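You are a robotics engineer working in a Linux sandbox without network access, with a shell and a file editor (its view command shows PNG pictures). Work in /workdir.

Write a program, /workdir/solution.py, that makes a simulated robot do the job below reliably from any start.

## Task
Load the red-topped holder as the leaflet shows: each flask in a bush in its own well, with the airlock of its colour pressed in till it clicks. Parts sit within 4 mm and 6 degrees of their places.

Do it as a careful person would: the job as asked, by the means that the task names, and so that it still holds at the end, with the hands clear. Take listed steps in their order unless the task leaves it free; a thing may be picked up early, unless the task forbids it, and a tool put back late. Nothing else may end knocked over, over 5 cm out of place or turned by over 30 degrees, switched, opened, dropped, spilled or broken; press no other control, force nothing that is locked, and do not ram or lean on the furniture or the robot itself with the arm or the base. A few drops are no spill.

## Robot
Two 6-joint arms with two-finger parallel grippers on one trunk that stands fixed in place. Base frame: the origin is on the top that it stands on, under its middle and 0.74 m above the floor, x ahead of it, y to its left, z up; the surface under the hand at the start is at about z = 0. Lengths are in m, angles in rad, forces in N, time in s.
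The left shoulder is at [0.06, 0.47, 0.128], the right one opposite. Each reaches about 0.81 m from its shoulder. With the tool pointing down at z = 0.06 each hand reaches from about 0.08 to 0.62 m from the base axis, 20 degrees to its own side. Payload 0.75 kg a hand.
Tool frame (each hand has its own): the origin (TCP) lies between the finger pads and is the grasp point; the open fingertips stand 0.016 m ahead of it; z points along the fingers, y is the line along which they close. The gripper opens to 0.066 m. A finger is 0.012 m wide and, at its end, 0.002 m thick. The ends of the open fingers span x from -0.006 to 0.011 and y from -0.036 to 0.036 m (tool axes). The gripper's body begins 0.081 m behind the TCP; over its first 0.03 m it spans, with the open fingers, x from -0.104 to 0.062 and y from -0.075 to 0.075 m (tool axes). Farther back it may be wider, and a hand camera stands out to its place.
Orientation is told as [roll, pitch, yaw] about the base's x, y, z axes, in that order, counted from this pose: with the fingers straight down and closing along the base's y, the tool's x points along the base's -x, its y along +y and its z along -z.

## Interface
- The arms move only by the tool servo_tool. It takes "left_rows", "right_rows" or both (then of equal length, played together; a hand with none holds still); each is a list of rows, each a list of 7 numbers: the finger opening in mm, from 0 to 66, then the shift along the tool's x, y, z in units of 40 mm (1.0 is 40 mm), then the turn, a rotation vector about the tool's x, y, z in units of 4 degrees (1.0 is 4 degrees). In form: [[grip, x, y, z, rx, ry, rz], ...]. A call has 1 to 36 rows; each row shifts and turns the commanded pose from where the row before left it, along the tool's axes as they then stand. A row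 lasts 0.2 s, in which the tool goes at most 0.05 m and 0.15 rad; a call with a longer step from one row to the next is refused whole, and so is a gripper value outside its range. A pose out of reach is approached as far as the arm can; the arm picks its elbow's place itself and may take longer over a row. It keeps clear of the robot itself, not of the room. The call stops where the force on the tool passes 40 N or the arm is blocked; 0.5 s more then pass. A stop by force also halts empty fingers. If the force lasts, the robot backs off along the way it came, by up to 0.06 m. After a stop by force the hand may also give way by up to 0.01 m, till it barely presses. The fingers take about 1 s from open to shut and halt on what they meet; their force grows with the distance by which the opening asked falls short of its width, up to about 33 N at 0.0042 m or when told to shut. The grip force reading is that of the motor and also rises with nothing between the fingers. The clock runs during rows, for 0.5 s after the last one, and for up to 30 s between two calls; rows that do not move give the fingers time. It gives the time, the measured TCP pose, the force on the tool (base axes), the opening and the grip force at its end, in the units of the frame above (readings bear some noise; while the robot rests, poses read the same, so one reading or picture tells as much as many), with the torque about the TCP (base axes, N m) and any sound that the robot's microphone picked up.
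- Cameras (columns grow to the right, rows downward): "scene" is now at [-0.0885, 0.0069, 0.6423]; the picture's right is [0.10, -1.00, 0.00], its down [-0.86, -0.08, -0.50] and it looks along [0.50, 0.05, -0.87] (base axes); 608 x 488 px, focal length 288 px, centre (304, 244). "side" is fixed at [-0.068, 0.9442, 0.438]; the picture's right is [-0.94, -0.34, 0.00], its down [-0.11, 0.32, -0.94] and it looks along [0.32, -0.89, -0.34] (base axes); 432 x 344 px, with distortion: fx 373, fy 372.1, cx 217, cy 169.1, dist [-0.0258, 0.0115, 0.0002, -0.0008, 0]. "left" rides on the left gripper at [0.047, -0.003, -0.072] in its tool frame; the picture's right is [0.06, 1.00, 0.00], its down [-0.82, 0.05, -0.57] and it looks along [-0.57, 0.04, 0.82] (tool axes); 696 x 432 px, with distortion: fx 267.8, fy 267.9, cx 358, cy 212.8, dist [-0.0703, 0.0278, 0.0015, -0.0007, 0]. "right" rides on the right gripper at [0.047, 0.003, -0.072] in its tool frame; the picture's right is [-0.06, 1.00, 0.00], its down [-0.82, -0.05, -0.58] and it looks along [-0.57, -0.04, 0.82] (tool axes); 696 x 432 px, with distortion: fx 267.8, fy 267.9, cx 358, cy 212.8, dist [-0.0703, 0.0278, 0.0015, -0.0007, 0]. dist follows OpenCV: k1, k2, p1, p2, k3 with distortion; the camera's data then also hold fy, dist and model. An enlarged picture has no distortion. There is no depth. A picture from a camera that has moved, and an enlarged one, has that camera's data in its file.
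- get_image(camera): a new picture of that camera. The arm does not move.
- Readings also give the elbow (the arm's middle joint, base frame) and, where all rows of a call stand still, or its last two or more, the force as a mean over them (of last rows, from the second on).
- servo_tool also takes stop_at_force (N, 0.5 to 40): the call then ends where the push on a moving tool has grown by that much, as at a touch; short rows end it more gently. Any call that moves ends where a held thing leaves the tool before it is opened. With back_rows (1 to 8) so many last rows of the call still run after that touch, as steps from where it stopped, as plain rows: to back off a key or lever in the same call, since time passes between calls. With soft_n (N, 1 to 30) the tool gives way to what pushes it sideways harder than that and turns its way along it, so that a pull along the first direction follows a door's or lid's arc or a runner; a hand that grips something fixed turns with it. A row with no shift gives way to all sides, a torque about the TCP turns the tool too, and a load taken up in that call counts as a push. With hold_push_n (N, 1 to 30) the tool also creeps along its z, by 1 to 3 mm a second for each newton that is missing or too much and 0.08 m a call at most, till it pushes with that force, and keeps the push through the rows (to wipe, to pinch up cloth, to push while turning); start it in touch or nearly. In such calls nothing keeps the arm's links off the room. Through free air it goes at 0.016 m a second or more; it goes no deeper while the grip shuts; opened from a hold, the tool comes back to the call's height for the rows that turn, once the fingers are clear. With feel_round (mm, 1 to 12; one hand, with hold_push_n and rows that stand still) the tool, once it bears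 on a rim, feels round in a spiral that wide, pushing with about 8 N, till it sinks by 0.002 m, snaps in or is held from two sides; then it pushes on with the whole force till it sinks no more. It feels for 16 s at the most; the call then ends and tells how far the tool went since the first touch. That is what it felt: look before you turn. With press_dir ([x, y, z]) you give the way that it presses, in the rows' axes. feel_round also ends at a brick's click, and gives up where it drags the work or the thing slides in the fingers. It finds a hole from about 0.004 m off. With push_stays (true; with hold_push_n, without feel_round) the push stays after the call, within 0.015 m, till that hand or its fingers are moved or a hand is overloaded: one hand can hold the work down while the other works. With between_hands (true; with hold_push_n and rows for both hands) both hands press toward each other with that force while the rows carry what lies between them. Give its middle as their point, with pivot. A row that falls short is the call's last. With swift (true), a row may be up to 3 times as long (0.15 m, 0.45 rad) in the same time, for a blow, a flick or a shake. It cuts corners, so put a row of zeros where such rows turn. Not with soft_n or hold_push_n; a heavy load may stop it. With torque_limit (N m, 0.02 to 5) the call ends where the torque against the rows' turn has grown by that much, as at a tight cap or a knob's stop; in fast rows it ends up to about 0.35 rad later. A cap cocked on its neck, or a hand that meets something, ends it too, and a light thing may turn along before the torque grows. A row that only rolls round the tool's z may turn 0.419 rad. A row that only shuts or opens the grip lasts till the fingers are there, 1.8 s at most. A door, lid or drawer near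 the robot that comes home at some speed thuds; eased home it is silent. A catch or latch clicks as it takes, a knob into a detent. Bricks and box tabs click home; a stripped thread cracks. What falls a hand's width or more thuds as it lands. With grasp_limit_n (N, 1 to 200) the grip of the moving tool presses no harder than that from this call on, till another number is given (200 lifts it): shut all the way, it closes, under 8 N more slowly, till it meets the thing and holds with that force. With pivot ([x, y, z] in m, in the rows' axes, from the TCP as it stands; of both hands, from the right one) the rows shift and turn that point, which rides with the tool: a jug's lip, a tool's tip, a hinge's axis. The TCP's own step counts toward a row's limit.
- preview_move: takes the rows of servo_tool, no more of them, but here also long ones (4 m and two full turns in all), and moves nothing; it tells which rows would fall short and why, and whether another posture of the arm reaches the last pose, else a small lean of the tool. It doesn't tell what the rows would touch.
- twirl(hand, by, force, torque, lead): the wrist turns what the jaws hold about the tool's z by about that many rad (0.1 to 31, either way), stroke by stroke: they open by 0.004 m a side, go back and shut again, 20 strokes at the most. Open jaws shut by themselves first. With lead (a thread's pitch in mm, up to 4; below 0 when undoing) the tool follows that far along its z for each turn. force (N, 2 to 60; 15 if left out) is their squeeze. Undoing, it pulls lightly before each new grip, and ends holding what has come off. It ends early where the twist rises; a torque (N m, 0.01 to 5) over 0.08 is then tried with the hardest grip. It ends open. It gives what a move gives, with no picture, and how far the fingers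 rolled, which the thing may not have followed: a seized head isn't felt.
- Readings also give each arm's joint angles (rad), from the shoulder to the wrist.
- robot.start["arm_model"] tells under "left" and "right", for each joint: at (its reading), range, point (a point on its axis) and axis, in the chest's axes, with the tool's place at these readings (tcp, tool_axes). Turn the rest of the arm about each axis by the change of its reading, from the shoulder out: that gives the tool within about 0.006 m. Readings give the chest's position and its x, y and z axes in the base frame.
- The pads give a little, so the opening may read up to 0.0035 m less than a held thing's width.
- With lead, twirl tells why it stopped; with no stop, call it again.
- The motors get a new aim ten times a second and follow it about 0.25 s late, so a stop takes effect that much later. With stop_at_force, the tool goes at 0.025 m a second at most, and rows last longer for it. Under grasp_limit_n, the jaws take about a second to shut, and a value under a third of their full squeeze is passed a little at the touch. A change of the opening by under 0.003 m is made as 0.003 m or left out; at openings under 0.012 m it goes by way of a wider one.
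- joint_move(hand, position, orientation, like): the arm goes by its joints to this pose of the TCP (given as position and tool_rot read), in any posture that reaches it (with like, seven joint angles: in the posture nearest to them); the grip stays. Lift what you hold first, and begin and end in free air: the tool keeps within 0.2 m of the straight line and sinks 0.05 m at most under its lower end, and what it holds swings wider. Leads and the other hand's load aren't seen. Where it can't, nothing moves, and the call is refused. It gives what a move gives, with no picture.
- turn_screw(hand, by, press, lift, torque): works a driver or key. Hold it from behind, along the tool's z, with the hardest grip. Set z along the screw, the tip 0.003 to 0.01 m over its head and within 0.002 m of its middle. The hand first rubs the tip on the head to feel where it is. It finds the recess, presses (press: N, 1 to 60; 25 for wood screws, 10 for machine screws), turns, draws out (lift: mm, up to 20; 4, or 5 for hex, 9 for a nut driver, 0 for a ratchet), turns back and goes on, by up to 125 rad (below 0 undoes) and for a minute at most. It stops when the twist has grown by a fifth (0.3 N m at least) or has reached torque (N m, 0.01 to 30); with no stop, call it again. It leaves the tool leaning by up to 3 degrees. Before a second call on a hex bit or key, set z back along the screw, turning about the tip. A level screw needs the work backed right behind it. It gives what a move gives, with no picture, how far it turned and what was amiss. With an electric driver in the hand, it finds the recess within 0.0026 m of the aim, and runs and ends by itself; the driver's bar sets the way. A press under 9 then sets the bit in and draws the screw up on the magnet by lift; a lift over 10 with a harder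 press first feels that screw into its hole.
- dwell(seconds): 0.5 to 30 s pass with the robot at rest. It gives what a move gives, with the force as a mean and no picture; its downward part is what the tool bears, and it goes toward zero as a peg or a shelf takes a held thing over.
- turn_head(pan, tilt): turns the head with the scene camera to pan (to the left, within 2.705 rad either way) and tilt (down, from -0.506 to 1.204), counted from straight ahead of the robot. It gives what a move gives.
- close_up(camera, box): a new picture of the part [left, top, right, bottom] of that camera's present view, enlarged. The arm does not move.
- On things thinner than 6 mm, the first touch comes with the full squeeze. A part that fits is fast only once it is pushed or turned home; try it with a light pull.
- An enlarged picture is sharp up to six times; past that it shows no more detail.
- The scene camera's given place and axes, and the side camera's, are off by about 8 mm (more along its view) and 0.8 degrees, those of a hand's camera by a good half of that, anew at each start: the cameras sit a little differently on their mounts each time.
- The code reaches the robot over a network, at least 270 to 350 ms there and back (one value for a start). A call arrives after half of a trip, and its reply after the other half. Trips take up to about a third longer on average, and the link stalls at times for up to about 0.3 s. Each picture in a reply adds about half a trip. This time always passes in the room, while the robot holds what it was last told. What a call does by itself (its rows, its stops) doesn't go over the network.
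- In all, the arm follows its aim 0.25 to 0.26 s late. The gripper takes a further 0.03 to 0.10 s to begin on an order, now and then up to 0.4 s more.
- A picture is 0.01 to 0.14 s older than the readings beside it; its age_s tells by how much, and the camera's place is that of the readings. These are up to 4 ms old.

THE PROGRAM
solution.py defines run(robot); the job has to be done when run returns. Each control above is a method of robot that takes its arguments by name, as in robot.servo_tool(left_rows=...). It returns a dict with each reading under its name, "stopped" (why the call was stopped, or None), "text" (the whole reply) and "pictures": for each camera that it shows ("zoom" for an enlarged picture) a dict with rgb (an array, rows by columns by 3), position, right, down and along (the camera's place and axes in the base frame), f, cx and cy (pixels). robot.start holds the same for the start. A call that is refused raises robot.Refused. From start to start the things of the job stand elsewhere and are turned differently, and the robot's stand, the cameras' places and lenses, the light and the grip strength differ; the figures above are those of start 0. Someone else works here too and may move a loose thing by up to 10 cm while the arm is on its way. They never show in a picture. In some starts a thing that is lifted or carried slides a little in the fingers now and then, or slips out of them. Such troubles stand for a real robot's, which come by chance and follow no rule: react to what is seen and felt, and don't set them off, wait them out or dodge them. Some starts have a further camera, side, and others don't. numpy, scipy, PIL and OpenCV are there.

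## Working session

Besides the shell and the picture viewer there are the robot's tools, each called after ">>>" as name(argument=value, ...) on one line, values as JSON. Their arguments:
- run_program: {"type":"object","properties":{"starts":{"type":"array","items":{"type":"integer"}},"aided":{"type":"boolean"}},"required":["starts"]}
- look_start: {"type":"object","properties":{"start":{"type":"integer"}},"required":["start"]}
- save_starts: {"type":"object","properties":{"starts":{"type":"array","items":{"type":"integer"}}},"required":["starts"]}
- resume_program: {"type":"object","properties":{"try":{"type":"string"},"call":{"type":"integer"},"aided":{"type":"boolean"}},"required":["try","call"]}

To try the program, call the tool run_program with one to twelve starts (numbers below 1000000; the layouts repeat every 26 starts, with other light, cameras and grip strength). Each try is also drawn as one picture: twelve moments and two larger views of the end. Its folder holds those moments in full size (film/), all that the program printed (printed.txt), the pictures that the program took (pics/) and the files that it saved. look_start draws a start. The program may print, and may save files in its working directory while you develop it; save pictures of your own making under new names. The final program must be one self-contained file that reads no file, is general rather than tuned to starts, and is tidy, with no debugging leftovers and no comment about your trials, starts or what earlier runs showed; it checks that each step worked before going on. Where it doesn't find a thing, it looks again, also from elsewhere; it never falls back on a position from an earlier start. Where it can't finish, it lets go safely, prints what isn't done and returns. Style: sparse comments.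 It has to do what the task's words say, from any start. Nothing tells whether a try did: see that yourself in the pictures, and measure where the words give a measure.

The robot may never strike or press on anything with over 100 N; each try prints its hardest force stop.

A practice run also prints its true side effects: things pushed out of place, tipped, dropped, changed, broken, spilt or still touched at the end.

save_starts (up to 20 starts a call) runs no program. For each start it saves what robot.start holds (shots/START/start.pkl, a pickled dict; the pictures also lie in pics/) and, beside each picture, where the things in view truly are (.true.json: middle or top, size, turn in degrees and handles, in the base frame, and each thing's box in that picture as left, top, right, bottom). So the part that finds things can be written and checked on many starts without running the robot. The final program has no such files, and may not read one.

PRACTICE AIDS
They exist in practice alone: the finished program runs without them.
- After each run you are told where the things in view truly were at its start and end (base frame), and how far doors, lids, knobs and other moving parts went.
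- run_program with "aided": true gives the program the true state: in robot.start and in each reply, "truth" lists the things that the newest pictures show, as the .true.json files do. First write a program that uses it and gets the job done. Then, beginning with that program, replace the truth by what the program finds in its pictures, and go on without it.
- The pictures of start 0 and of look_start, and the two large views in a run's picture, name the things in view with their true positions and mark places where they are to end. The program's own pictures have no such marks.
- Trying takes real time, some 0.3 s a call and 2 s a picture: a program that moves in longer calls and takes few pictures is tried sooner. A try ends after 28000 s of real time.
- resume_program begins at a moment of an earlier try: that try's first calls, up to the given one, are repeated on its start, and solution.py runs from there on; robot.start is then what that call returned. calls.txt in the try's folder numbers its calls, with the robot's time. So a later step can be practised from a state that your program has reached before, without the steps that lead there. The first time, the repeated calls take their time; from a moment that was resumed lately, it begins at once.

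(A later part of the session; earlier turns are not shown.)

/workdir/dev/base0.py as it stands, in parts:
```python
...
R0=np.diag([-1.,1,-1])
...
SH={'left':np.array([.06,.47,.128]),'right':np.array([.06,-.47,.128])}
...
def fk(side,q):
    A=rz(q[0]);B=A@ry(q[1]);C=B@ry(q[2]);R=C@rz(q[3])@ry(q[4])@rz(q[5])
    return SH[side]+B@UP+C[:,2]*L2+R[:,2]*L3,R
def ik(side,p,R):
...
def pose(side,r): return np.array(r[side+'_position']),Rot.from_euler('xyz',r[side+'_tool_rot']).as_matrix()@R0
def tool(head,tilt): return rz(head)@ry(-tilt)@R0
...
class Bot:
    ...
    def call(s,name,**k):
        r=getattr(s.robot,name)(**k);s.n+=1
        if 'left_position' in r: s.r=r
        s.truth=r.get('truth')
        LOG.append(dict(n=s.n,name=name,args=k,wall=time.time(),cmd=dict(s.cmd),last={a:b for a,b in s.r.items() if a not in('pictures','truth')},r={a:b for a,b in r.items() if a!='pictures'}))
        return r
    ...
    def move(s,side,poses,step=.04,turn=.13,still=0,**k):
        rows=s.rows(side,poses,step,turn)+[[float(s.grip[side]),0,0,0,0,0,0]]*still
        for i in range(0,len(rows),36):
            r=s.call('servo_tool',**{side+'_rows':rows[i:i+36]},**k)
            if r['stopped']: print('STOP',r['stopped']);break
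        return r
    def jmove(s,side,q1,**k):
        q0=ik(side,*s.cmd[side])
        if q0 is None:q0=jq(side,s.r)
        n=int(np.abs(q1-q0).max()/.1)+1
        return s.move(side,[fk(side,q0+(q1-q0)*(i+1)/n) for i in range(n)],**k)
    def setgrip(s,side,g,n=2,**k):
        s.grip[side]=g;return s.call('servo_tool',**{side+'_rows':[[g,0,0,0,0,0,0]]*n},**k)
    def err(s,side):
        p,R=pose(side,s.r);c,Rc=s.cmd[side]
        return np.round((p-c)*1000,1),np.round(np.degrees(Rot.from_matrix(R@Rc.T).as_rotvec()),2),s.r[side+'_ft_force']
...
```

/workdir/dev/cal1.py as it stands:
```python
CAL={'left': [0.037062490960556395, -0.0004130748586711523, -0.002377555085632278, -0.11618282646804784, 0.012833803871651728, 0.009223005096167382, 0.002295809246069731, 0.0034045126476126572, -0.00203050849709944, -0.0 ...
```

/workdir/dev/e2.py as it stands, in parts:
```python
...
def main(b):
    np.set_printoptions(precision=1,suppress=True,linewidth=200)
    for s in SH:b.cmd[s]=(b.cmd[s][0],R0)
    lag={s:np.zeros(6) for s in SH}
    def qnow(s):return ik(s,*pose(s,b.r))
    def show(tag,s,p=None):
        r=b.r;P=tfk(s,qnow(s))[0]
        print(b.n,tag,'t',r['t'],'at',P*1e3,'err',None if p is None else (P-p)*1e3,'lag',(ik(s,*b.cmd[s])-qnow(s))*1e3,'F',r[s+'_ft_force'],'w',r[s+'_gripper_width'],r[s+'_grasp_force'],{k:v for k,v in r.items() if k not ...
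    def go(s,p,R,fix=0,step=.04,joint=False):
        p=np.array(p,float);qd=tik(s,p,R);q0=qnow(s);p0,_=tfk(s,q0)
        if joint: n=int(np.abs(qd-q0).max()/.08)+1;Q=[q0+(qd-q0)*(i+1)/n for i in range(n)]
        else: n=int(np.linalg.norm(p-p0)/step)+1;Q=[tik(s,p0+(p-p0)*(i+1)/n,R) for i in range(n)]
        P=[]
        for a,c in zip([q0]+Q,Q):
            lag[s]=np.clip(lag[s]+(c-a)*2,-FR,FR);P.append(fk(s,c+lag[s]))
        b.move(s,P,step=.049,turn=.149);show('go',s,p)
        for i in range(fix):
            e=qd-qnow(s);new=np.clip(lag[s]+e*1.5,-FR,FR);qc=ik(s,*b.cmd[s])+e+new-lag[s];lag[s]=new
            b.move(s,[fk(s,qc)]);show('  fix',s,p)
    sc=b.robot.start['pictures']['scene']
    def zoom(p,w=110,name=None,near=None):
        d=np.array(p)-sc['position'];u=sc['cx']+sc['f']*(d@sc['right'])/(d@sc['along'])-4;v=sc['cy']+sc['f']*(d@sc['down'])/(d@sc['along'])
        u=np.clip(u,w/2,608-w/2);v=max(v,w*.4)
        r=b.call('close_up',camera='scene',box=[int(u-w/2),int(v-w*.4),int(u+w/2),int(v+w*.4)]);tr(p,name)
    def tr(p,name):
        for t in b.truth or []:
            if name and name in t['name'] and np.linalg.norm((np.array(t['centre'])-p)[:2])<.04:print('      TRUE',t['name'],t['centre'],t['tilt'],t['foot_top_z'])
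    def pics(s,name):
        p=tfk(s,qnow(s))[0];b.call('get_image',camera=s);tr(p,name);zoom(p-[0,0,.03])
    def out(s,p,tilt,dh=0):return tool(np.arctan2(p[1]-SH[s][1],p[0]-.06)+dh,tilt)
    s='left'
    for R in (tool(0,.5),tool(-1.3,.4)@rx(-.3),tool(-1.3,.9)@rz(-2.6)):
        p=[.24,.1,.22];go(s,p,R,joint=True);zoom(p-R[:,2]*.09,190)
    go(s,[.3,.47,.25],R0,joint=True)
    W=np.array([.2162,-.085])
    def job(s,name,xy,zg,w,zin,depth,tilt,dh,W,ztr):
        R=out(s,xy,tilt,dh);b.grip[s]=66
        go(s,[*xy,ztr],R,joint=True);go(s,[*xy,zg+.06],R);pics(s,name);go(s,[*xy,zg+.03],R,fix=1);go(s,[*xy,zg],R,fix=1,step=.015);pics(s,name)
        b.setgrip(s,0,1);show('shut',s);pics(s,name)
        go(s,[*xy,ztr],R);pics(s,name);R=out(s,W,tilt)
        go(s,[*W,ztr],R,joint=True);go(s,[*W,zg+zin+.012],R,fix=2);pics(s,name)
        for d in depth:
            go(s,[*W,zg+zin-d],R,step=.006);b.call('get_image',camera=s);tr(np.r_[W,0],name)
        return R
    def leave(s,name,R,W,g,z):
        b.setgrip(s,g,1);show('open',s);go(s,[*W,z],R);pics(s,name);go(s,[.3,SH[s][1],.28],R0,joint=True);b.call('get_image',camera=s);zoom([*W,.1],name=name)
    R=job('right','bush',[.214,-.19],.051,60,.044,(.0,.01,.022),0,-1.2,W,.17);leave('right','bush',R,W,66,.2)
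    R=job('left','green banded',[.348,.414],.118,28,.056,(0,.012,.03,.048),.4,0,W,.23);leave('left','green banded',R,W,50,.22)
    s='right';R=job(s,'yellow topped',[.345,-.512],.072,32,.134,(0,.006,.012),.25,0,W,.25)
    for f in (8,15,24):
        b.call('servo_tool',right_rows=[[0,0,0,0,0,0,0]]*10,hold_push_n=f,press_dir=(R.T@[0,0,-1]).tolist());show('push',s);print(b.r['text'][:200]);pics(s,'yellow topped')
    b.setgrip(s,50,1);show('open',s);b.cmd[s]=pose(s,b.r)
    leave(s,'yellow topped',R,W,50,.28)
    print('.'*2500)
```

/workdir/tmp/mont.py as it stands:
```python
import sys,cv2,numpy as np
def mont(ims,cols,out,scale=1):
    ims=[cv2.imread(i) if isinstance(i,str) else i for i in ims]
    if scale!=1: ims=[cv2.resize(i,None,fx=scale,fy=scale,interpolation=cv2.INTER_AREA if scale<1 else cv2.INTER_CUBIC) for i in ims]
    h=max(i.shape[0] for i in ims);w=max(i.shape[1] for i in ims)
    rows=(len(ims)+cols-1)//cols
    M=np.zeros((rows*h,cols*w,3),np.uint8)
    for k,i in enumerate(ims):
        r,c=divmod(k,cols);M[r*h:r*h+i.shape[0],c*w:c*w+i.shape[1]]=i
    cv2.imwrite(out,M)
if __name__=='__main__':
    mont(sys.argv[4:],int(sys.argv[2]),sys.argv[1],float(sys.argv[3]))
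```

View /workdir/tmp/a.png

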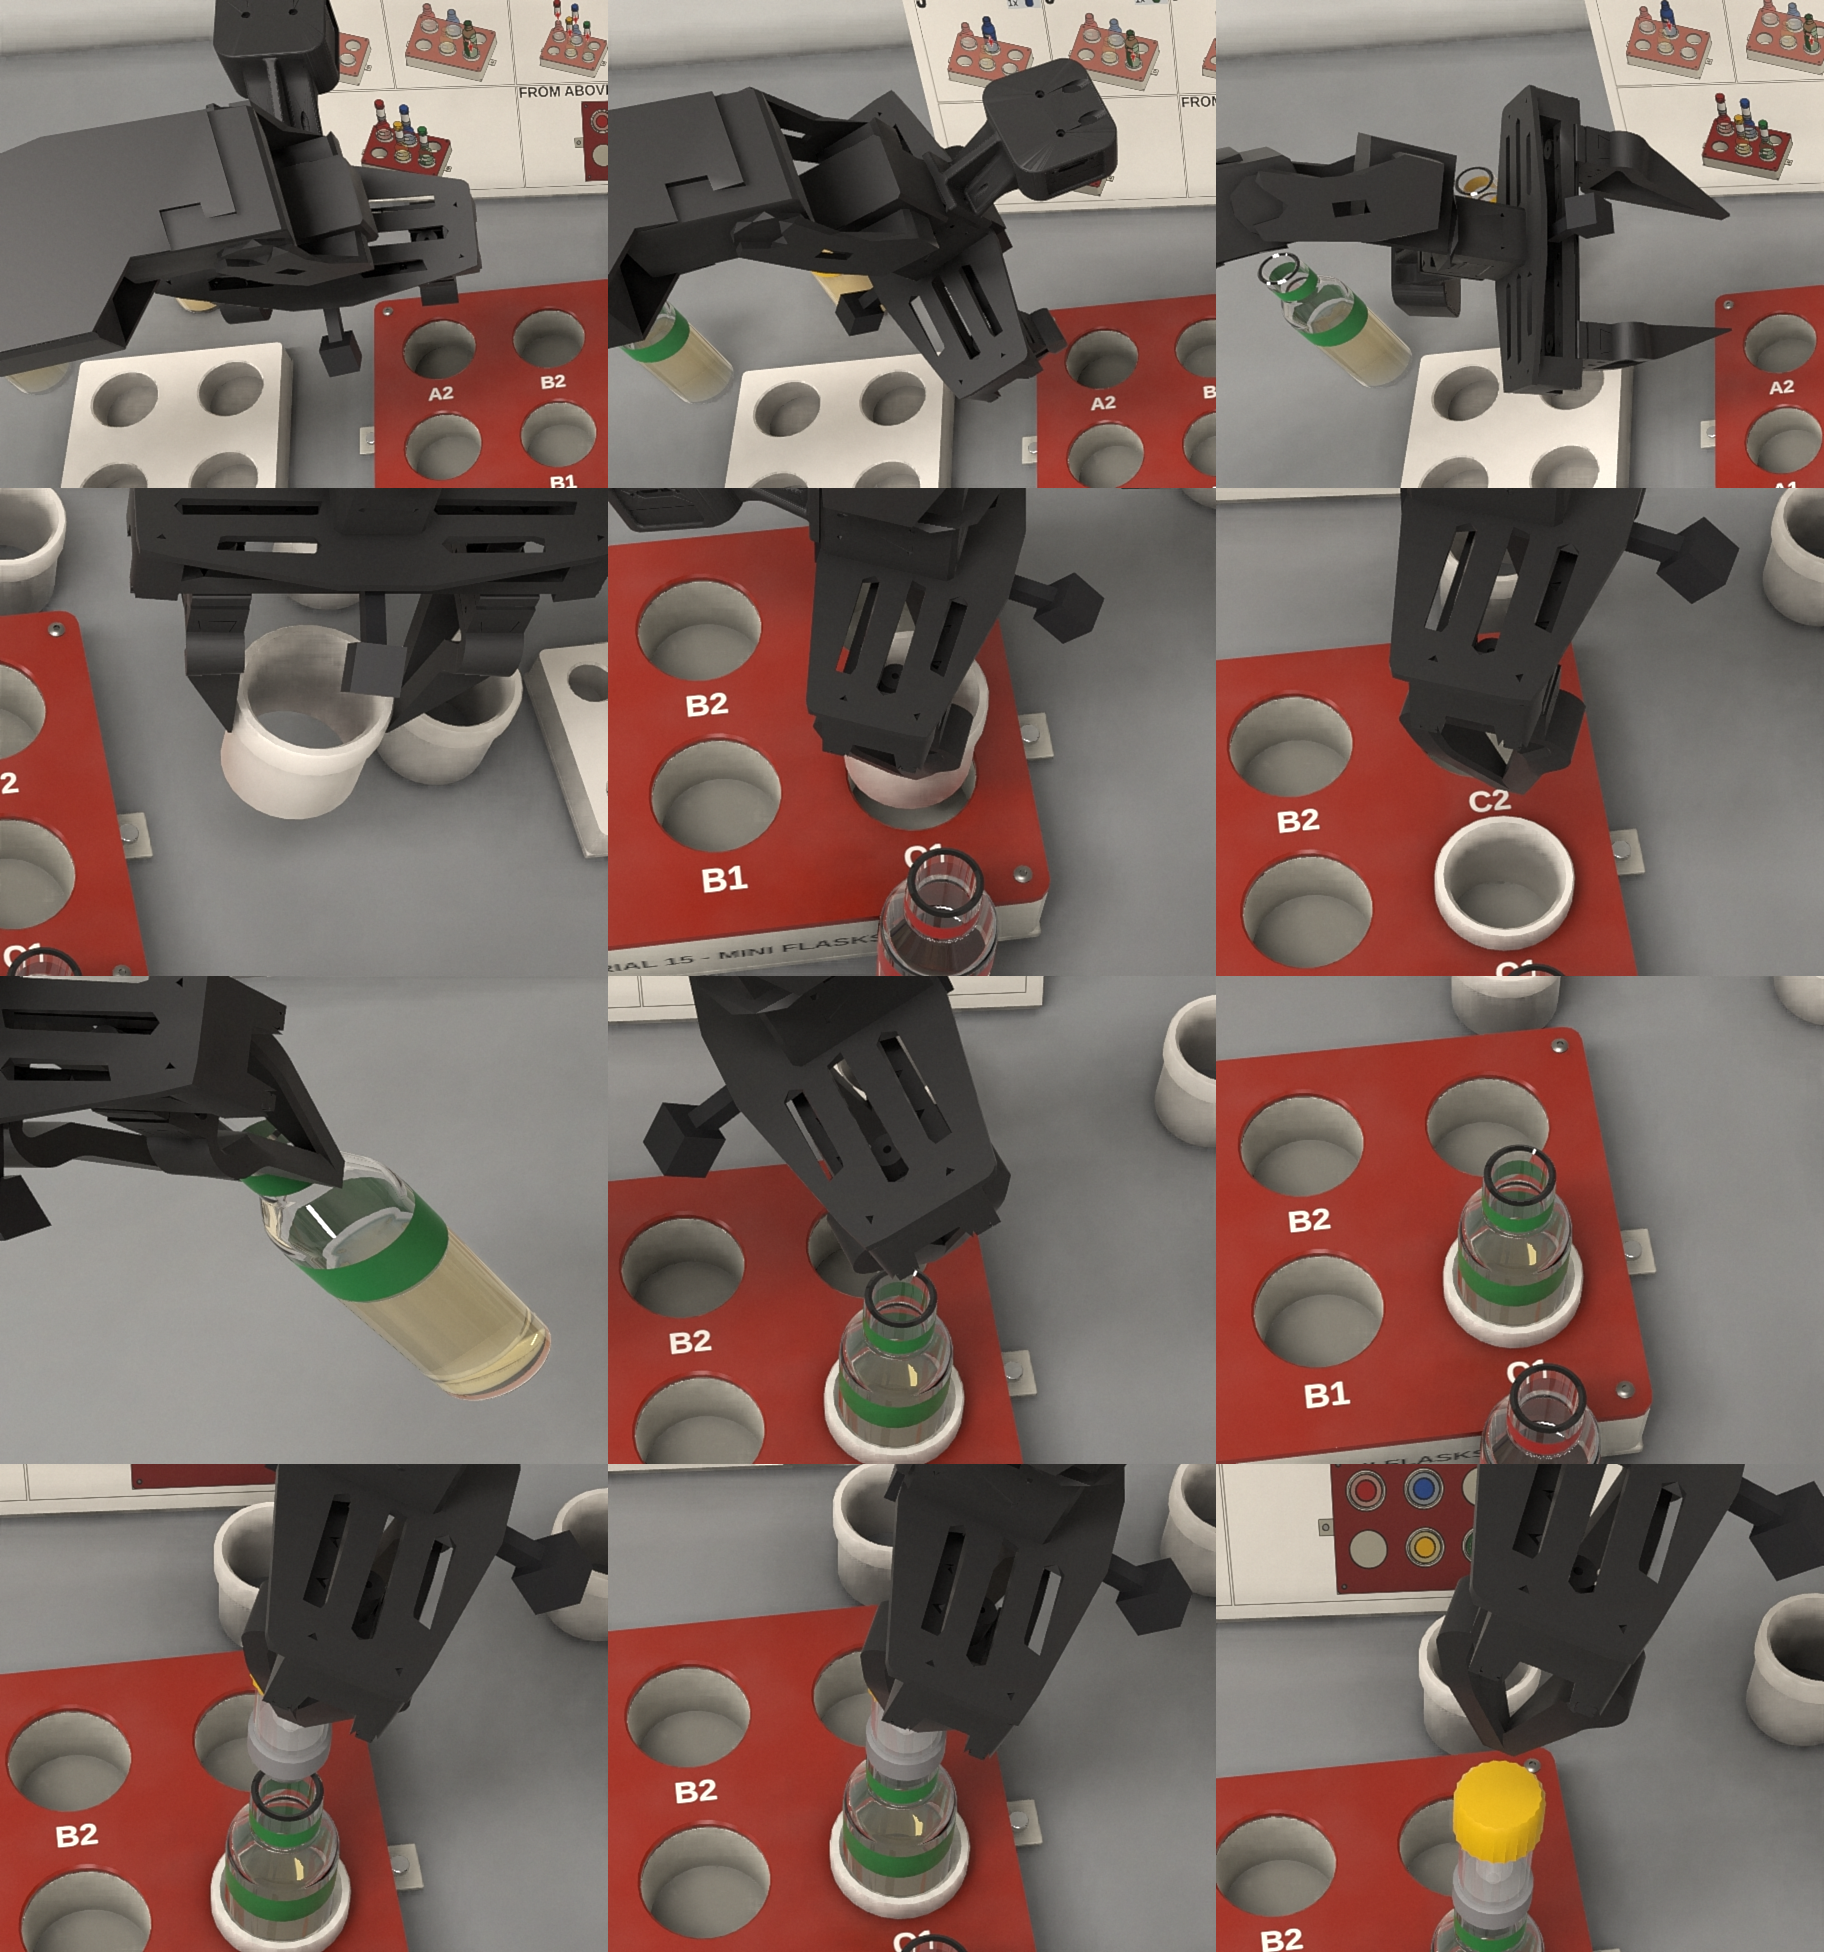

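View /workdir/tmp/b.png

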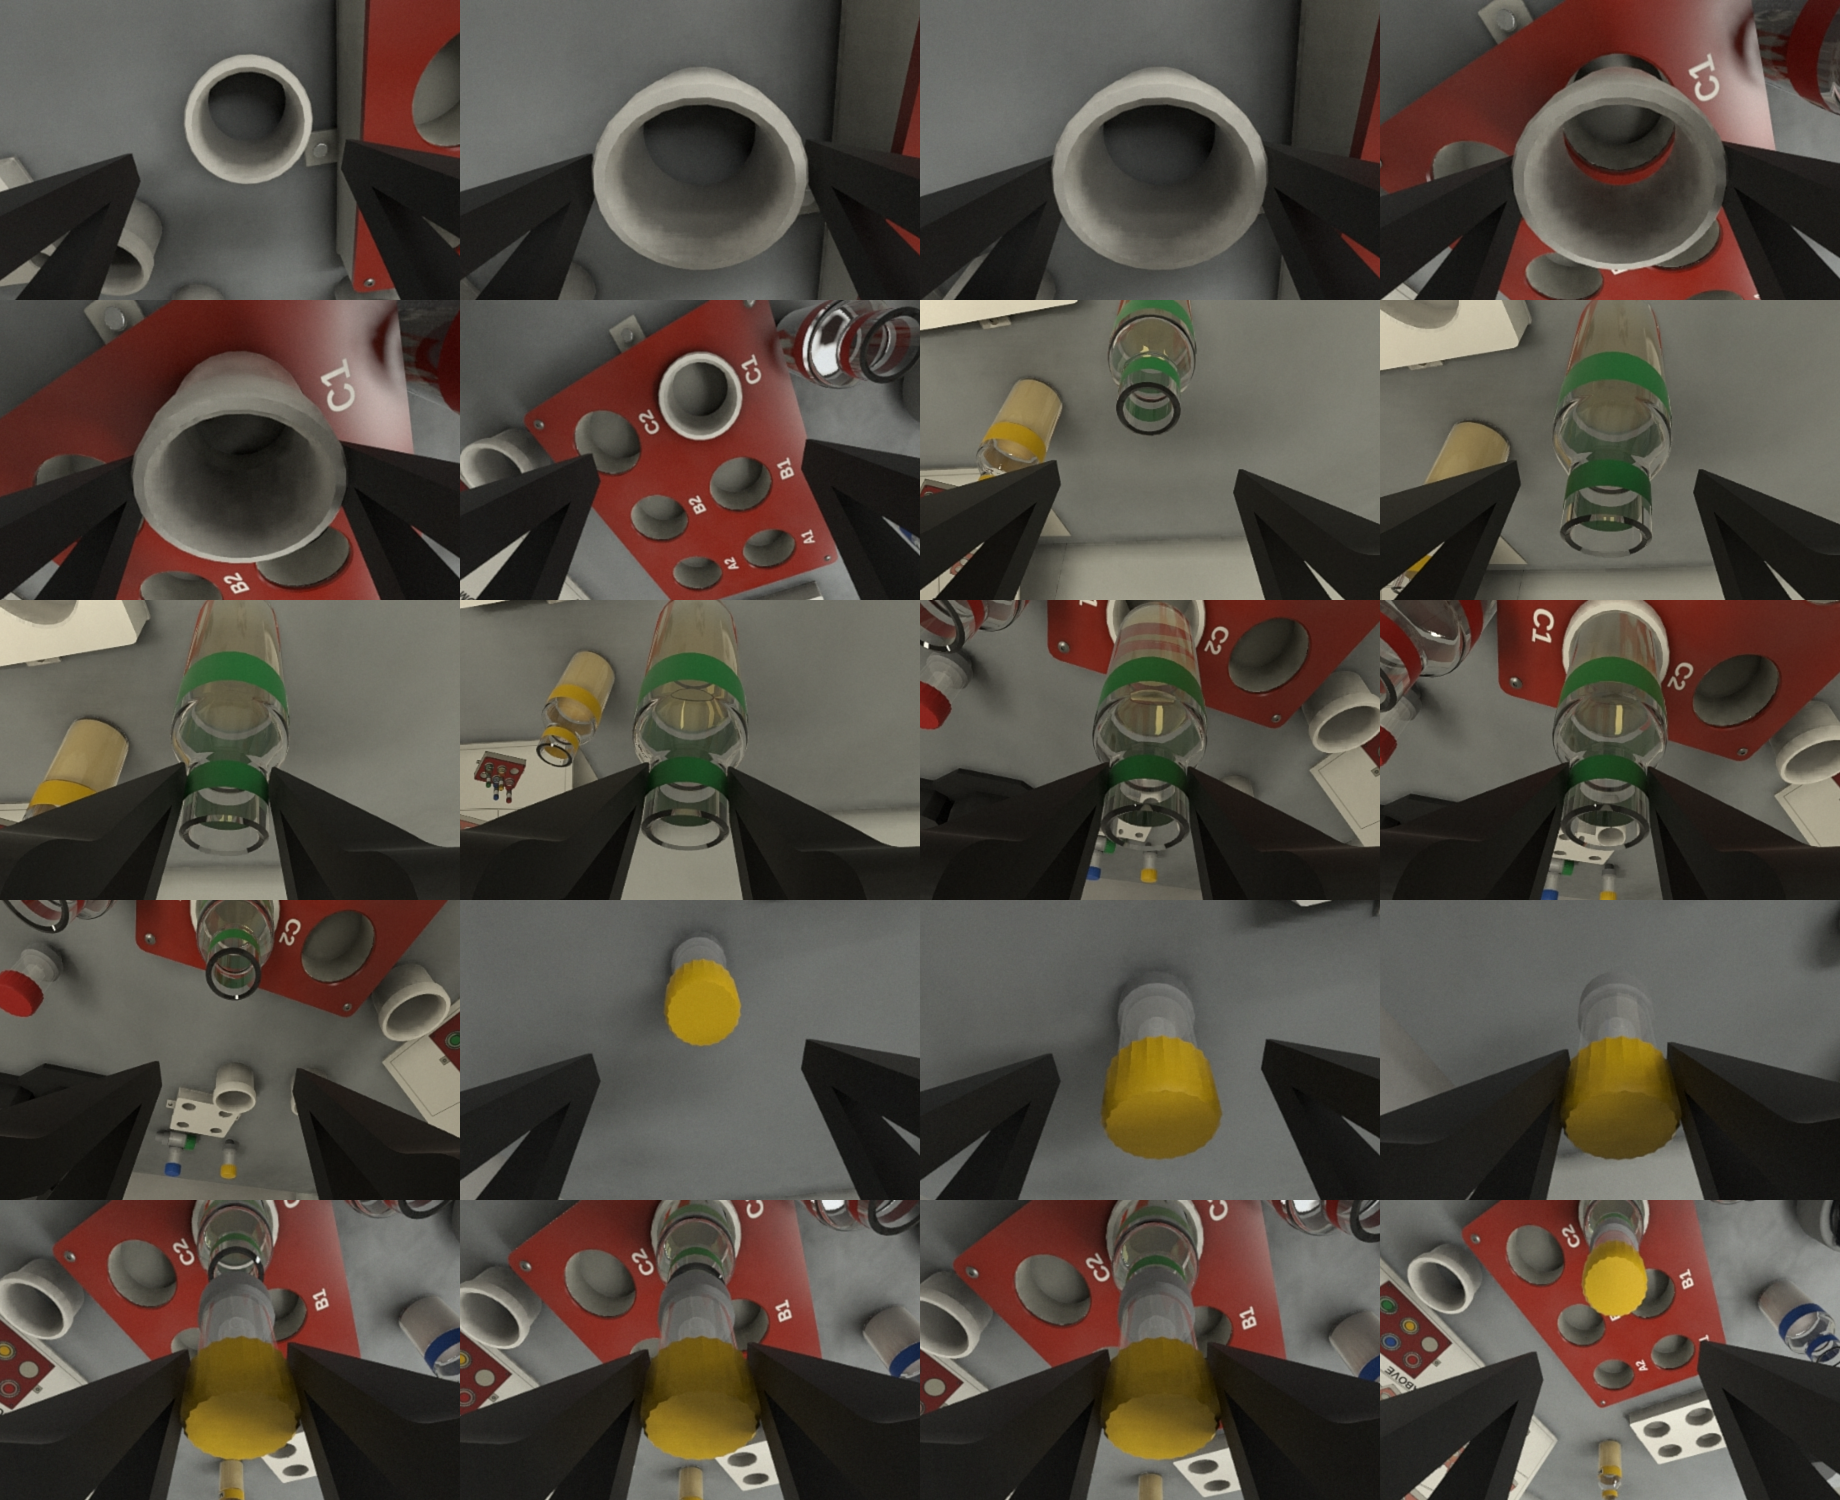

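```bash
cd /workdir; python3 - <<'E'
s=open('dev/e2.py').read()
a=s.index("    s='left'\n    for R in");b=s.index("    W=np.array")
s=s[:a]+"""    for s in SH:
        p=[.28,SH[s][1],.3];r=b.call('joint_move',hand=s,position=p,orientation=[0,0,0]);b.cmd[s]=(np.array(p),R0);show('jm',s)
        b.move(s,[b.cmd[s]]);show('zero',s);b.move(s,[b.cmd[s]]);show('zero',s)
"""+s[b:]
s=s.replace("sc=b.robot.start['pictures']['scene']","sc=b.call('get_image',camera='scene')['pictures']['scene']")
s=s.replace("    def pics(s,name):\n","    def pics(s,name):\n        return\n").replace(";b.call('get_image',camera=s);tr(np.r_[W,0],name)","")
a=s.index("    R=job('right','bush'")
s=s[:a]+"""    R=job('left','yellow banded',[.413,.289],.121,28,.056,(0,.012,.03,.048),.4,0,W,.23);leave('left','yellow banded',R,W,50,.22)
    s='right';R=job(s,'yellow topped',[.345,-.512],.072,32,.134,(0,.006,.010,.013,.016,.02,.024,.028,.032,.036,.014),.25,0,W,.25)
    zoom([*W,.15],name='yellow')
    go(s,[*W,.21],R,step=.006);zoom([*W,.15],name='yellow')
    p,Rc=b.cmd[s];b.move(s,[(p-[0,0,.04],Rc)],step=.004,stop_at_force=8);show('stopf',s);print(b.r['text'][:150])
    b.move(s,[b.cmd[s]]);show('zero',s)
    b.setgrip(s,50,1);show('open',s)
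    p,Rc=b.cmd[s];b.move(s,[(p+[0,0,.06],Rc)]);show('up',s)
    zoom([*W,.15],name='yellow')
    print('.'*2500)
"""
open('dev/e3.py','w').write(s)
E
cat dev/base0.py dev/cal1.py dev/e3.py > solution.py; grep -n . runs/005_start1/calls.txt | sed -n 38,46p
```

```text
38:38 52.8 s get_image
39:39 53.3 s close_up
40:40 57.3 s servo_tool
41:41 57.6 s get_image
42:42 58.0 s close_up
43:43 60.5 s servo_tool
44:44 61.7 s servo_tool
45:45 62.0 s get_image
46:46 62.5 s close_up
```

>>> resume_program(try="005_start1", call=40, aided=true)

```text
start 1: the program ran to its end; ended at 136 s after 59 calls; force stops 0; side effects: none; picture: runs/006_start1/film.png
truly, at the start (base frame, m): well bush middle [0.214, -0.19, 0.025], turned 10.0 degrees; red banded flask middle [0.126, -0.081, 0.064], turned 143.0 degrees; well bush middle [0.406, -0.109, 0.025], turned -12.0 degrees; yellow banded flask middle [0.413, 0.289, 0.064], turned 31.0 degrees; well bush middle [0.288, -0.302, 0.025], turned 152.0 degrees; blue banded flask middle [0.073, 0.093, 0.064], turned 128.0 degrees; well bush middle [0.395, -0.274, 0.025], turned 106.0 degrees; green banded flask middle [0.348, 0.414, 0.064], turned 169.0 degrees; red topped airlock middle [0.063, -0.191, 0.04], turned -17.0 degrees; yellow topped airlock middle [0.345, -0.512, 0.04], turned -15.0 degrees; blue topped airlock middle [0.237, -0.544, 0.04], turned -163.0 degrees; green topped airlock middle [0.231, -0.516, 0.015], turned 88.0 degrees
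truly, at the end (base frame, m): well bush middle [0.216, -0.085, 0.033], turned 79.0 degrees; red banded flask middle [0.126, -0.081, 0.064], turned 143.0 degrees; well bush middle [0.406, -0.109, 0.025], turned -12.0 degrees; yellow banded flask middle [0.217, -0.084, 0.07], turned -17.0 degrees; well bush middle [0.288, -0.302, 0.025], turned 152.0 degrees; blue banded flask middle [0.073, 0.093, 0.064], turned 128.0 degrees; well bush middle [0.395, -0.274, 0.025], turned 106.0 degrees; green banded flask middle [0.348, 0.414, 0.064], turned 169.0 degrees; red topped airlock middle [0.063, -0.191, 0.04], turned -17.0 degrees; yellow topped airlock middle [0.217, -0.084, 0.16], turned 60.0 degrees; blue topped airlock middle [0.237, -0.544, 0.04], turned -163.0 degrees; green topped airlock middle [0.231, -0.516, 0.015], turned 88.0 degrees; leaflet middle [0.578, 0.002, 0.133], turned -94.0 degrees
..........................................................................................................................................................................................................................................................................................................................................................................................................................................................................................................................................................................................................................................................................................................................................................................................................................................................................................................................................................................................................................................................................................................................................................................................................................................................................................................................................................................................................................................................................................................................................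.........................................................................................................................................................................................................................................................................................................................................................................................................................................................................................................................................................................................................................................................................................................................................................................................................................................................................................................................................................................................................................................................
```

```bash
cd /workdir; d=$(ls -d runs/* | tail -1); echo $d; cut -c1-330 $d/printed.txt | sed -e 's/  */ /g' -e 's/ {} None//' -e "s/'left_mean force.*\]//" | awk 'NR<7 || NR>34'
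```

```text
runs/006_start1
2 jm t 58.9 at [281.1 460.7 291.4] err None lag [ 3.1 -19.4 -15.2 -5.1 6.6 -1.1] F [0.7, -0.6, -2.9] w 0.066 0.0
3 zero t 59.9 at [281.1 460.7 292.1] err None lag [ 2.3 -18.7 -13.3 -4.2 6. -2.7] F [1.0, -1.0, -1.5] w 0.066 0.0 {} None
4 zero t 61.0 at [281.1 460.7 292.4] err None lag [ 2.3 -18.9 -12.1 -4.2 5. -2.7] F [1.5, -0.1, -2.6] w 0.066 0.0 {} None
5 jm t 62.0 at [ 282.7 -468.3 290.5] err None lag [ 8.1 -21.4 -13.3 -5.2 4.7 -4.1] F [0.1, 0.0, -2.3] w 0.066 0.0
6 zero t 63.0 at [ 282.4 -468.3 291.2] err None lag [ 8.2 -20.9 -11.3 -5.2 2.3 -4.1] F [0.5, -1.1, -2.9] w 0.066 0.1 {} None
7 zero t 64.1 at [ 282.4 -468.2 291.5] err None lag [ 7.7 -21.2 -10.1 -5.3 1.3 -4.6] F [0.6, 0.3, -1.7] w 0.066 0.0 {} None
37 go t 109.8 at [217.2 -87.1 242.1] err [ 1. -2.1 -7.9] lag [ 6.8 3.6 -21.5 -2.2 2.3 2.5] F [-1.1, -3.6, -2.5] w 0.0303 32.9
38 go t 110.8 at [216.1 -85.6 211.1] err [-0.1 -0.6 -6.9] lag [ 0.7 -21.4 6.5 2.5 -10.5 -2.8] F [1.6, 2.8, 0.9] w 0.0303 32.7
39 fix t 111.8 at [215.5 -84.7 211.1] err [-0.7 0.3 -6.9] lag [ -3.5 -36.3 -5. 5.4 -6.8 -2.1] F [0.3, 3.1, -0.2] w 0.0303 33.1
40 fix t 113.0 at [217.6 -84.5 220. ] err [1.4 0.5 2. ] lag [ -1.7 -38.4 -7.6 1. -6.5 2.4] F [-0.1, 0.1, -3.2] w 0.0303 33.2
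41 go t 114.4 at [215.1 -87.5 203.6] err [-1.1 -2.5 -2.4] lag [-0. -8.7 -0.8 3.1 -5.7 -2.5] F [1.2, 1.1, 1.9] w 0.0303 33.4
42 go t 115.4 at [216. -85.6 202.7] err [-0.2 -0.6 2.7] lag [-4. 5.5 6.9 5.6 -1.5 -5.2] F [1.9, 0.9, 14.9] w 0.0303 33.4
43 go t 116.6 at [216.7 -84.6 202.5] err [0.5 0.4 6.5] lag [-3.5 22.9 14.5 6.3 -3.1 -5.9] F [0.7, 2.0, 17.0] w 0.0303 32.5
44 go t 117.9 at [217.3 -83.1 202.2] err [1.1 1.9 9.2] lag [-0.8 23.1 22.1 1.6 -3.7 -1.6] F [0.8, 1.8, 21.0] w 0.0303 33.3
45 go t 119.3 at [217.2 -83.2 192.8] err [1. 1.8 2.8] lag [ 0.2 12.6 11. 2.2 5.5 2. ] F [0.9, 2.9, 13.6] w 0.0303 33.4
46 go t 120.5 at [218.1 -81.3 192. ] err [1.9 3.7 6. ] lag [ 0.1 13.6 18.3 4.2 8. -5.4] F [3.2, 4.5, 18.6] w 0.0303 33.0
47 go t 121.7 at [217.4 -83.2 188.4] err [1.2 1.8 6.4] lag [-0.3 14.3 13. 4.2 5.5 -3.8] F [2.1, 3.3, 18.4] w 0.0303 32.9 {'heard': 'snap'} None
48 go t 122.9 at [217.8 -83. 188.3] err [ 1.6 2. 10.3] lag [ 1.3 25.6 20.3 1.7 -0.8 -0.9] F [0.7, 2.2, 24.9] w 0.0303 33.5
49 go t 124.3 at [217.6 -82. 188.3] err [ 1.4 3. 14.3] lag [ 1.5 34. 22.3 4.4 2.9 -0.6] F [1.0, -1.5, 30.4] w 0.0303 32.9
50 go t 125.9 at [218.1 -81.2 188. ] err [ 1.9 3.8 18. ] lag [-0.3 40.1 24.7 5.6 6.1 -2.2] F [-0.9, -1.7, 33.7] w 0.0303 32.3
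51 go t 126.9 at [216.5 -84. 188.4] err [ 0.3 1. -3.6] lag [-2.8 3.8 -9.9 4.8 7.4 -4.2] F [-1.1, -1.7, 1.6] w 0.0303 33.3
 TRUE yellow banded flask [0.217, -0.084, 0.07] 1 [0.006, 0.135]
 TRUE yellow topped airlock [0.216, -0.085, 0.16] 1 [0.12, 0.2]
53 go t 129.0 at [215.9 -85.3 201. ] err [-0.3 -0.3 -9. ] lag [ -2.8 -27.1 -16.9 1.9 4.5 -3.8] F [-0.7, -2.2, -4.9] w 0.0303 32.8
 TRUE yellow banded flask [0.216, -0.086, 0.083] 0 [0.019, 0.147]
 TRUE yellow topped airlock [0.216, -0.086, 0.173] 0 [0.133, 0.213]
STOP stopped in row 8 (right hand): the force on the tool changed by as much as was asked; the commanded pose now lies on the row's line, as far along as the tool got
55 stopf t 131.9 at [217.2 -83.5 188.1] err None lag [ -2.3 -10.2 49.6 2.9 -56. -3.6] F [1.5, 2.7, 1.9] w 0.0303 33.6 {'stopped in row 8 (right hand)': "the force on the tool changed by as much as was asked; the commanded pose now lies on the row's line, as far along as the tool got"} stopped in row 8 (right hand): the forc
t: 131.9
left_position: [0.299, 0.4804, 0.2786]
left_tool_rot: [0.115, 0.007, -0.003]
left_ft_force: [-0.1, 0.6, -1.5]
left_ft_torque: [-0.03, -0.08, 
56 zero t 132.9 at [217.2 -83.6 188.1] err None lag [ -2.2 -9.9 49.2 2.9 -55.9 -3.4] F [0.7, 2.3, 2.8] w 0.0303 33.4 {} None
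57 open t 134.1 at [216.8 -83.7 188. ] err None lag [ -2.1 -9.1 47.9 1. -55.3 -3.7] F [0.5, 1.3, 1.2] w 0.0503 0.1 {} None
58 up t 135.3 at [216.3 -84.7 239.4] err None lag [ -1.4 -24.6 40.8 -0.1 -51.7 -2.8] F [0.4, -1.7, -1.9] w 0.0503 0.0
 TRUE yellow banded flask [0.217, -0.084, 0.07] 0 [0.006, 0.134]
 TRUE yellow topped airlock [0.217, -0.084, 0.16] 0 [0.12, 0.199]
..........................................................................................................................................................................................................................................................................................................................................
```

```bash
cd /workdir; cat > dev/e4.py <<'E'
def main(b):
    rng=np.random.default_rng(2)
    for s in SH:b.cmd[s]=(b.cmd[s][0],R0)
    for s in SH:
        p=np.array([.26,SH[s][1]*1.05,.32]);b.jmove(s,ik(s,p,R0),step=.049,turn=.149);print(b.err(s))
        b.call('joint_move',hand=s,position=p.tolist(),orientation=[0,0,0]);print(b.err(s))
    b.call('get_image',camera='scene')
    for y in (60,220):
        for x in (0,202,404): b.call('close_up',camera='scene',box=[x,y,x+204,y+164])
    for s,p,tilt in (('left',[.36,.47,.24],0),('right',[.3,.0,.24],.5),('left',[.28,-.05,.24],.5)):
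        home=ik(s,*b.cmd[s])
        q0=ik(s,np.array(p),tool(np.arctan2(p[1]-SH[s][1],p[0]-.06),tilt));b.jmove(s,q0);d=np.zeros(6);sg=np.ones(6)
        for i in range(40):
            sg=np.where(rng.random(6)<.25,-sg,sg);sg=np.where(abs(d)>.04,-np.sign(d),sg)
            d=d+sg*rng.choice([0,.002,.004,.008,.015,.03],6);b.move(s,[fk(s,q0+d)])
        b.jmove(s,home)
    print('.'*2500)
E
cat dev/base0.py dev/e4.py > solution.py
```

```text
(no output)
```

>>> run_program(starts=[22,4,12], aided=true)

```text
start 22: the program ran to its end; ended at 165 s after 137 calls; force stops 0; side effects: none; picture: runs/007_start22/film.png
truly, at the start (base frame, m): well bush middle [0.423, -0.126, 0.025], turned -90.0 degrees; red banded flask middle [0.266, 0.067, 0.07], turned -97.0 degrees; well bush middle [0.257, -0.118, 0.025], turned 51.0 degrees; yellow banded flask middle [0.415, 0.312, 0.064], turned -46.0 degrees; well bush middle [0.134, -0.027, 0.025], turned 25.0 degrees; blue banded flask middle [0.307, 0.355, 0.05], turned -27.0 degrees; well bush middle [0.407, -0.356, 0.025], turned -82.0 degrees; green banded flask middle [0.167, 0.185, 0.064], turned 129.0 degrees; red topped airlock middle [0.4, -0.032, 0.04], turned -49.0 degrees; yellow topped airlock middle [0.148, -0.323, 0.04], turned -92.0 degrees; blue topped airlock middle [0.07, -0.129, 0.04], turned 107.0 degrees; green topped airlock middle [0.54, -0.263, 0.04], turned 147.0 degrees; leaflet middle [0.607, 0.117, 0.133], turned -97.0 degrees
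truly, at the end (base frame, m): well bush middle [0.423, -0.126, 0.025], turned -90.0 degrees; red banded flask middle [0.266, 0.067, 0.07], turned -97.0 degrees; well bush middle [0.257, -0.118, 0.025], turned 51.0 degrees; yellow banded flask middle [0.415, 0.312, 0.064], turned -46.0 degrees; well bush middle [0.134, -0.027, 0.025], turned 25.0 degrees; blue banded flask middle [0.307, 0.355, 0.05], turned -27.0 degrees; well bush middle [0.407, -0.356, 0.025], turned -82.0 degrees; green banded flask middle [0.167, 0.185, 0.064], turned 129.0 degrees; red topped airlock middle [0.4, -0.032, 0.04], turned -49.0 degrees; yellow topped airlock middle [0.148, -0.323, 0.04], turned -92.0 degrees; blue topped airlock middle [0.07, -0.129, 0.04], turned 107.0 degrees; green topped airlock middle [0.54, -0.263, 0.04], turned 147.0 degrees
..............................................................................................................................................................................................................................................................................................................................................................................................................................................................................................................................................................................................................................................................................................................................................................................................................................................................................................................................................................................................................................................................................................................................................................................................................................................................................................................................................................................................................................................................................................................................................................................................................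.....................................................................................................................................................................................................................................................................................................................................................................................................................................................................................................................................................................................................................................................................................................................................................................................................................................................................................................................................................................................

start 4: the program ran to its end; ended at 161 s after 137 calls; force stops 0; side effects: none; picture: runs/007_start4/film.png
truly, at the start (base frame, m): well bush middle [0.172, 0.25, 0.025], turned -166.0 degrees; red banded flask middle [0.422, 0.494, 0.064], turned 145.0 degrees; well bush middle [0.168, -0.125, 0.025], turned 0.0 degrees; yellow banded flask middle [0.364, 0.412, 0.064], turned 87.0 degrees; well bush middle [0.133, 0.115, 0.025], turned -42.0 degrees; blue banded flask middle [0.485, 0.589, 0.064], turned -131.0 degrees; well bush middle [0.427, 0.061, 0.025], turned 117.0 degrees; green banded flask middle [0.19, 0.541, 0.065], turned -148.0 degrees; red topped airlock middle [0.265, 0.167, 0.046], turned -58.0 degrees; yellow topped airlock middle [0.081, -0.171, 0.04], turned 80.0 degrees; blue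 topped airlock middle [0.214, -0.318, 0.04], turned 21.0 degrees; green topped airlock middle [0.352, 0.075, 0.04], turned 174.0 degrees; leaflet middle [0.597, 0.309, 0.133], turned -93.0 degrees
truly, at the end (base frame, m): well bush middle [0.172, 0.25, 0.025], turned -166.0 degrees; red banded flask middle [0.422, 0.494, 0.064], turned 145.0 degrees; well bush middle [0.168, -0.125, 0.025], turned 0.0 degrees; yellow banded flask middle [0.364, 0.412, 0.064], turned 87.0 degrees; well bush middle [0.133, 0.115, 0.025], turned -42.0 degrees; blue banded flask middle [0.485, 0.589, 0.064], turned -131.0 degrees; well bush middle [0.427, 0.061, 0.025], turned 117.0 degrees; green banded flask middle [0.19, 0.541, 0.065], turned -148.0 degrees; red topped airlock middle [0.265, 0.167, 0.046], turned -58.0 degrees; yellow topped airlock middle [0.081, -0.171, 0.04], turned 80.0 degrees; blue topped airlock middle [0.214, -0.318, 0.04], turned 21.0 degrees; green topped airlock middle [0.352, 0.075, 0.04], turned 174.0 degrees; leaflet middle [0.597, 0.309, 0.133], turned -93.0 degrees
............................................................................................................................................................................................................................................................................................................................................................................................................................................................................................................................................................................................................................................................................................................................................................................................................................................................................................................................................................................................................................................................................................................................................................................................................................................................................................................................................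.......................................................................................................................................................................................................................................................................................................................................................................................................................................................................................................................................................................................................................................................................................................................................................................................................................................................................................................................................................................................................................................................................................................................................................................................................................................................

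start 12: the program ran to its end; ended at 163 s after 137 calls; force stops 0; side effects: none; picture: runs/007_start12/film.png
truly, at the start (base frame, m): well bush middle [0.219, -0.282, 0.025], turned -110.0 degrees; red banded flask middle [0.162, -0.111, 0.064], turned -141.0 degrees; well bush middle [0.481, -0.541, 0.025], turned -85.0 degrees; yellow banded flask middle [0.479, 0.137, 0.064], turned -142.0 degrees; well bush middle [0.346, -0.254, 0.025], turned -146.0 degrees; blue banded flask middle [0.124, 0.192, 0.064], turned 77.0 degrees; well bush middle [0.485, -0.419, 0.025], turned 165.0 degrees; green banded flask middle [0.312, 0.381, 0.064], turned -133.0 degrees; red topped airlock middle [0.135, -0.531, 0.056], turned 14.0 degrees; yellow topped airlock middle [0.368, -0.345, 0.04], turned -64.0 degrees; blue topped airlock middle [0.103, -0.327, 0.04], turned -99.0 degrees; green topped airlock middle [0.225, -0.461, 0.04], turned -76.0 degrees; leaflet middle [0.553, -0.139, 0.133], turned -96.0 degrees
truly, at the end (base frame, m): well bush middle [0.219, -0.282, 0.025], turned -110.0 degrees; red banded flask middle [0.162, -0.111, 0.064], turned -141.0 degrees; well bush middle [0.481, -0.541, 0.025], turned -85.0 degrees; yellow banded flask middle [0.479, 0.137, 0.064], turned -142.0 degrees; well bush middle [0.346, -0.254, 0.025], turned -146.0 degrees; blue banded flask middle [0.124, 0.192, 0.064], turned 77.0 degrees; well bush middle [0.485, -0.419, 0.025], turned 165.0 degrees; green banded flask middle [0.312, 0.381, 0.064], turned -133.0 degrees; red topped airlock middle [0.141, -0.536, 0.056], turned 18.0 degrees; yellow topped airlock middle [0.368, -0.345, 0.04], turned -64.0 degrees; blue topped airlock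 middle [0.103, -0.327, 0.04], turned -99.0 degrees; green topped airlock middle [0.225, -0.461, 0.04], turned -76.0 degrees
...................................................................................................................................................................................................................................................................................................................................................................................................................................................................................................................................................................................................................................................................................................................................................................................................................................................................................................................................................................................................................................................................................................................................................................................................................................................................................................................................................................................................................................................................................................................................................................................................................................................................................................................................................................................................................................................................................................................................................................................................................................................................................................................................................................................................................................................................................................................................................................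................................................................................................................................................................................................................................
```

```bash
cd /workdir; cat > dev/a9.py <<'E'
from off import *
from base0 import *
np.set_printoptions(formatter={'float':lambda x:'%5.1f'%x})
for d in sorted(glob.glob('runs/*'))[-3:]:
    L=pickle.load(open(d+'/log.pkl','rb'));print(d,L[0]['wall']%1e4,L[-1]['wall']%1e4,L[-1]['last']['t']);print(open(d+'/printed.txt').read()[:330])
    seg=[]
    for l in L[4:]:
        if l['name']!='servo_tool':continue
        s=list(l['args'])[0][:-5]
        if len(l['args'][s+'_rows'])>2: seg.append([])
        seg[-1].append((ik(s,*l['cmd'][s]),ik(s,*pose(s,l['last']))))
    for g in seg:
        if len(g)<30:continue
        g=np.array(g)*1e3;o=[]
        for j in range(6):
            c,q=g[:,0,j],g[:,1,j]
            f=lambda x:np.clip(q[:-1],c[1:]-x[0]-x[1],c[1:]-x[0]+x[1])-q[1:]
            r=least_squares(f,[np.mean(c-q),2.]);o.append([*r.x,r.fun.std()])
        o=np.array(o).T;print('centre',o[0],'half',o[1],'rms',o[2])
print(np.c_[np.diff(g0:=np.array([x for x in seg if len(x)>30][-1])*1e3,axis=0)[:,:,1],(g0[1:,0]-g0[1:,1])[:,1]][:24].T)
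print(np.c_[np.diff(g0,axis=0)[:,:,0],(g0[1:,0]-g0[1:,1])[:,0]][:24].T)
E
python3 dev/a9.py
```

```text
runs/007_start12 5391.322367429733 5687.2098689079285 163.3
(array([1.8, 2.9, 2.1]), array([-0.11,  0.4 ,  0.  ]), [1.8, 0.9, 2.5])
(array([ 1.4,  1.2, -0.9]), array([-0.17,  0.57,  0.12]), [2.2, 0.4, 3.4])
(array([7.4, 0.3, 3.2]), array([-0.17,  0.06,  0.23]), [3.0, 1.2, 2.2])
(array([ 2.9, -0.1, -2.6]), array([-0.12,  1.2 ,  0.12]), [2.0, 0.0, 3.2])
....................................
centre [  0.4 -12.4  -7.1  -0.5  -1.4   0.1] half [  3.3  16.5   8.9   1.8   3.9   3.6] rms [  2.2   2.2   2.4   1.8   2.7   3.5]
centre [  1.4 -24.3  -6.0  -0.5  -0.9   1.7] half [  1.6  17.4  11.9   2.3   6.7   3.6] rms [  1.7   1.7   3.3   2.7   3.6   3.4]
centre [  0.0 -23.4  -7.9   1.5  -2.6  -0.2] half [  2.2  20.7   5.5   3.0   3.4   2.1] rms [  1.7   2.1   4.8   3.0   4.1   3.2]
runs/007_start22 5393.11233997345 5630.6543405056 164.9
(array([4.9, 0.4, 3.1]), array([-0.29,  0.52, -0.11]), [1.8, -0.1, 1.2])
(array([ 2.8,  0.8, -3.7]), array([-0.23,  1.09,  0.  ]), [2.1, 0.3, 2.7])
(array([ 4.5, -0.6,  2.1]), array([0.17, 0.23, 0.11]), [3.8, 0.1, 1.9])
(array([ 2.4, -1.5, -2.7]), array([ 0.29,  0.92, -0.  ]), [1.9, -0.5, 2.4])
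..................................
centre [ -0.8 -13.7  -6.8  -1.0  -0.6  -0.3] half [  2.9  16.4   7.0   3.2   5.1   1.9] rms [  2.1   2.2   2.5   2.1   2.4   2.4]
centre [  0.1 -23.7  -6.7  -0.2  -2.0  -0.0] half [  2.9  19.1   5.2   2.8   3.3   3.5] rms [  1.5   1.3   3.0   2.4   2.7   2.6]
centre [ -0.2 -23.8 -10.1  -0.1  -2.5   0.4] half [  3.2  22.7   5.3   3.4   4.3   2.2] rms [  1.9   2.7   4.0   2.6   3.6   2.8]
runs/007_start4 5388.961323261261 5627.488255023956 160.5
(array([ 6.2, -0.6,  1.3]), array([-0.06,  0.17,  0.  ]), [2.1, 0.0, 2.2])
(array([ 2.8, -0.5, -3.8]), array([-0.17,  1.2 ,  0.  ]), [3.2, -0.1, 2.2])
(array([ 3.8,  1.2, -3. ]), array([ 0.  ,  1.2 , -0.11]), [1.4, 0.8, -2.2])
(array([ 2.8,  0.1, -3.2]), array([ 0.  ,  1.09, -0.11]), [3.0, -0.1, 2.7])
...........................
centre [ -0.7 -12.9  -8.0  -0.1   1.0  -1.3] half [  3.5  15.7   6.7   2.5   5.5   4.9] rms [  2.2   2.0   2.3   1.8   2.5   2.9]
centre [  0.7 -23.9  -6.3  -0.7  -2.4  -0.7] half [  2.7  20.7   8.2   2.5   4.6   3.8] rms [  1.8   1.4   3.0   3.1   3.2   2.9]
centre [  0.5 -25.1  -9.9   1.4  -1.4  -0.8] half [  2.9  21.5   6.9   2.7   4.5   4.2] rms [  1.4   1.9   4.2   2.6   3.0   2.4]
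[[  2.0   8.0  -2.0  -8.0  -8.0   0.0  30.0  30.0  -4.0  -2.0  -8.0 -30.0  30.0   4.0  -8.0   2.0   8.0  -4.0   2.0  -0.0 -15.0 -30.0 -30.0  -2.0]
 [  9.3   2.6   1.0   0.5  -1.6   1.7   6.9  31.0   1.3   0.2  -0.4  -1.8  -2.6  -1.3  -0.6   2.7  -0.2   0.0   0.1   0.5   0.2  -6.1 -35.1  -3.1]
 [ -8.7  -3.3  -6.3 -14.9 -21.3 -22.9   0.2  -0.8  -6.0  -8.3 -15.8 -44.0 -11.4  -6.1 -13.5 -14.1  -5.9  -9.9  -8.0  -8.5 -23.7 -47.6 -42.5 -41.4]]
[[  0.0   2.0  30.0  -4.0 -15.0  -8.0 -15.0 -15.0 -15.0   4.0   4.0  15.0 -30.0   8.0   8.0   2.0   0.0   4.0  15.0   8.0  30.0  -2.0  -8.0  -4.0]
 [ -0.1   0.2  30.5   1.3 -15.2  -9.9 -13.3 -12.5 -16.5  -0.7   2.7  14.6 -21.1  -0.7   7.2   2.5   0.9   2.6  15.0   6.6  30.3   1.1  -4.0  -5.7]
 [  1.1   2.9   2.4  -3.0  -2.8  -0.9  -2.6  -5.0  -3.6   1.1   2.4   2.9  -6.0   2.6   3.4   2.9   2.0   3.4   3.4   4.9   4.6   1.5  -2.6  -0.9]]
```

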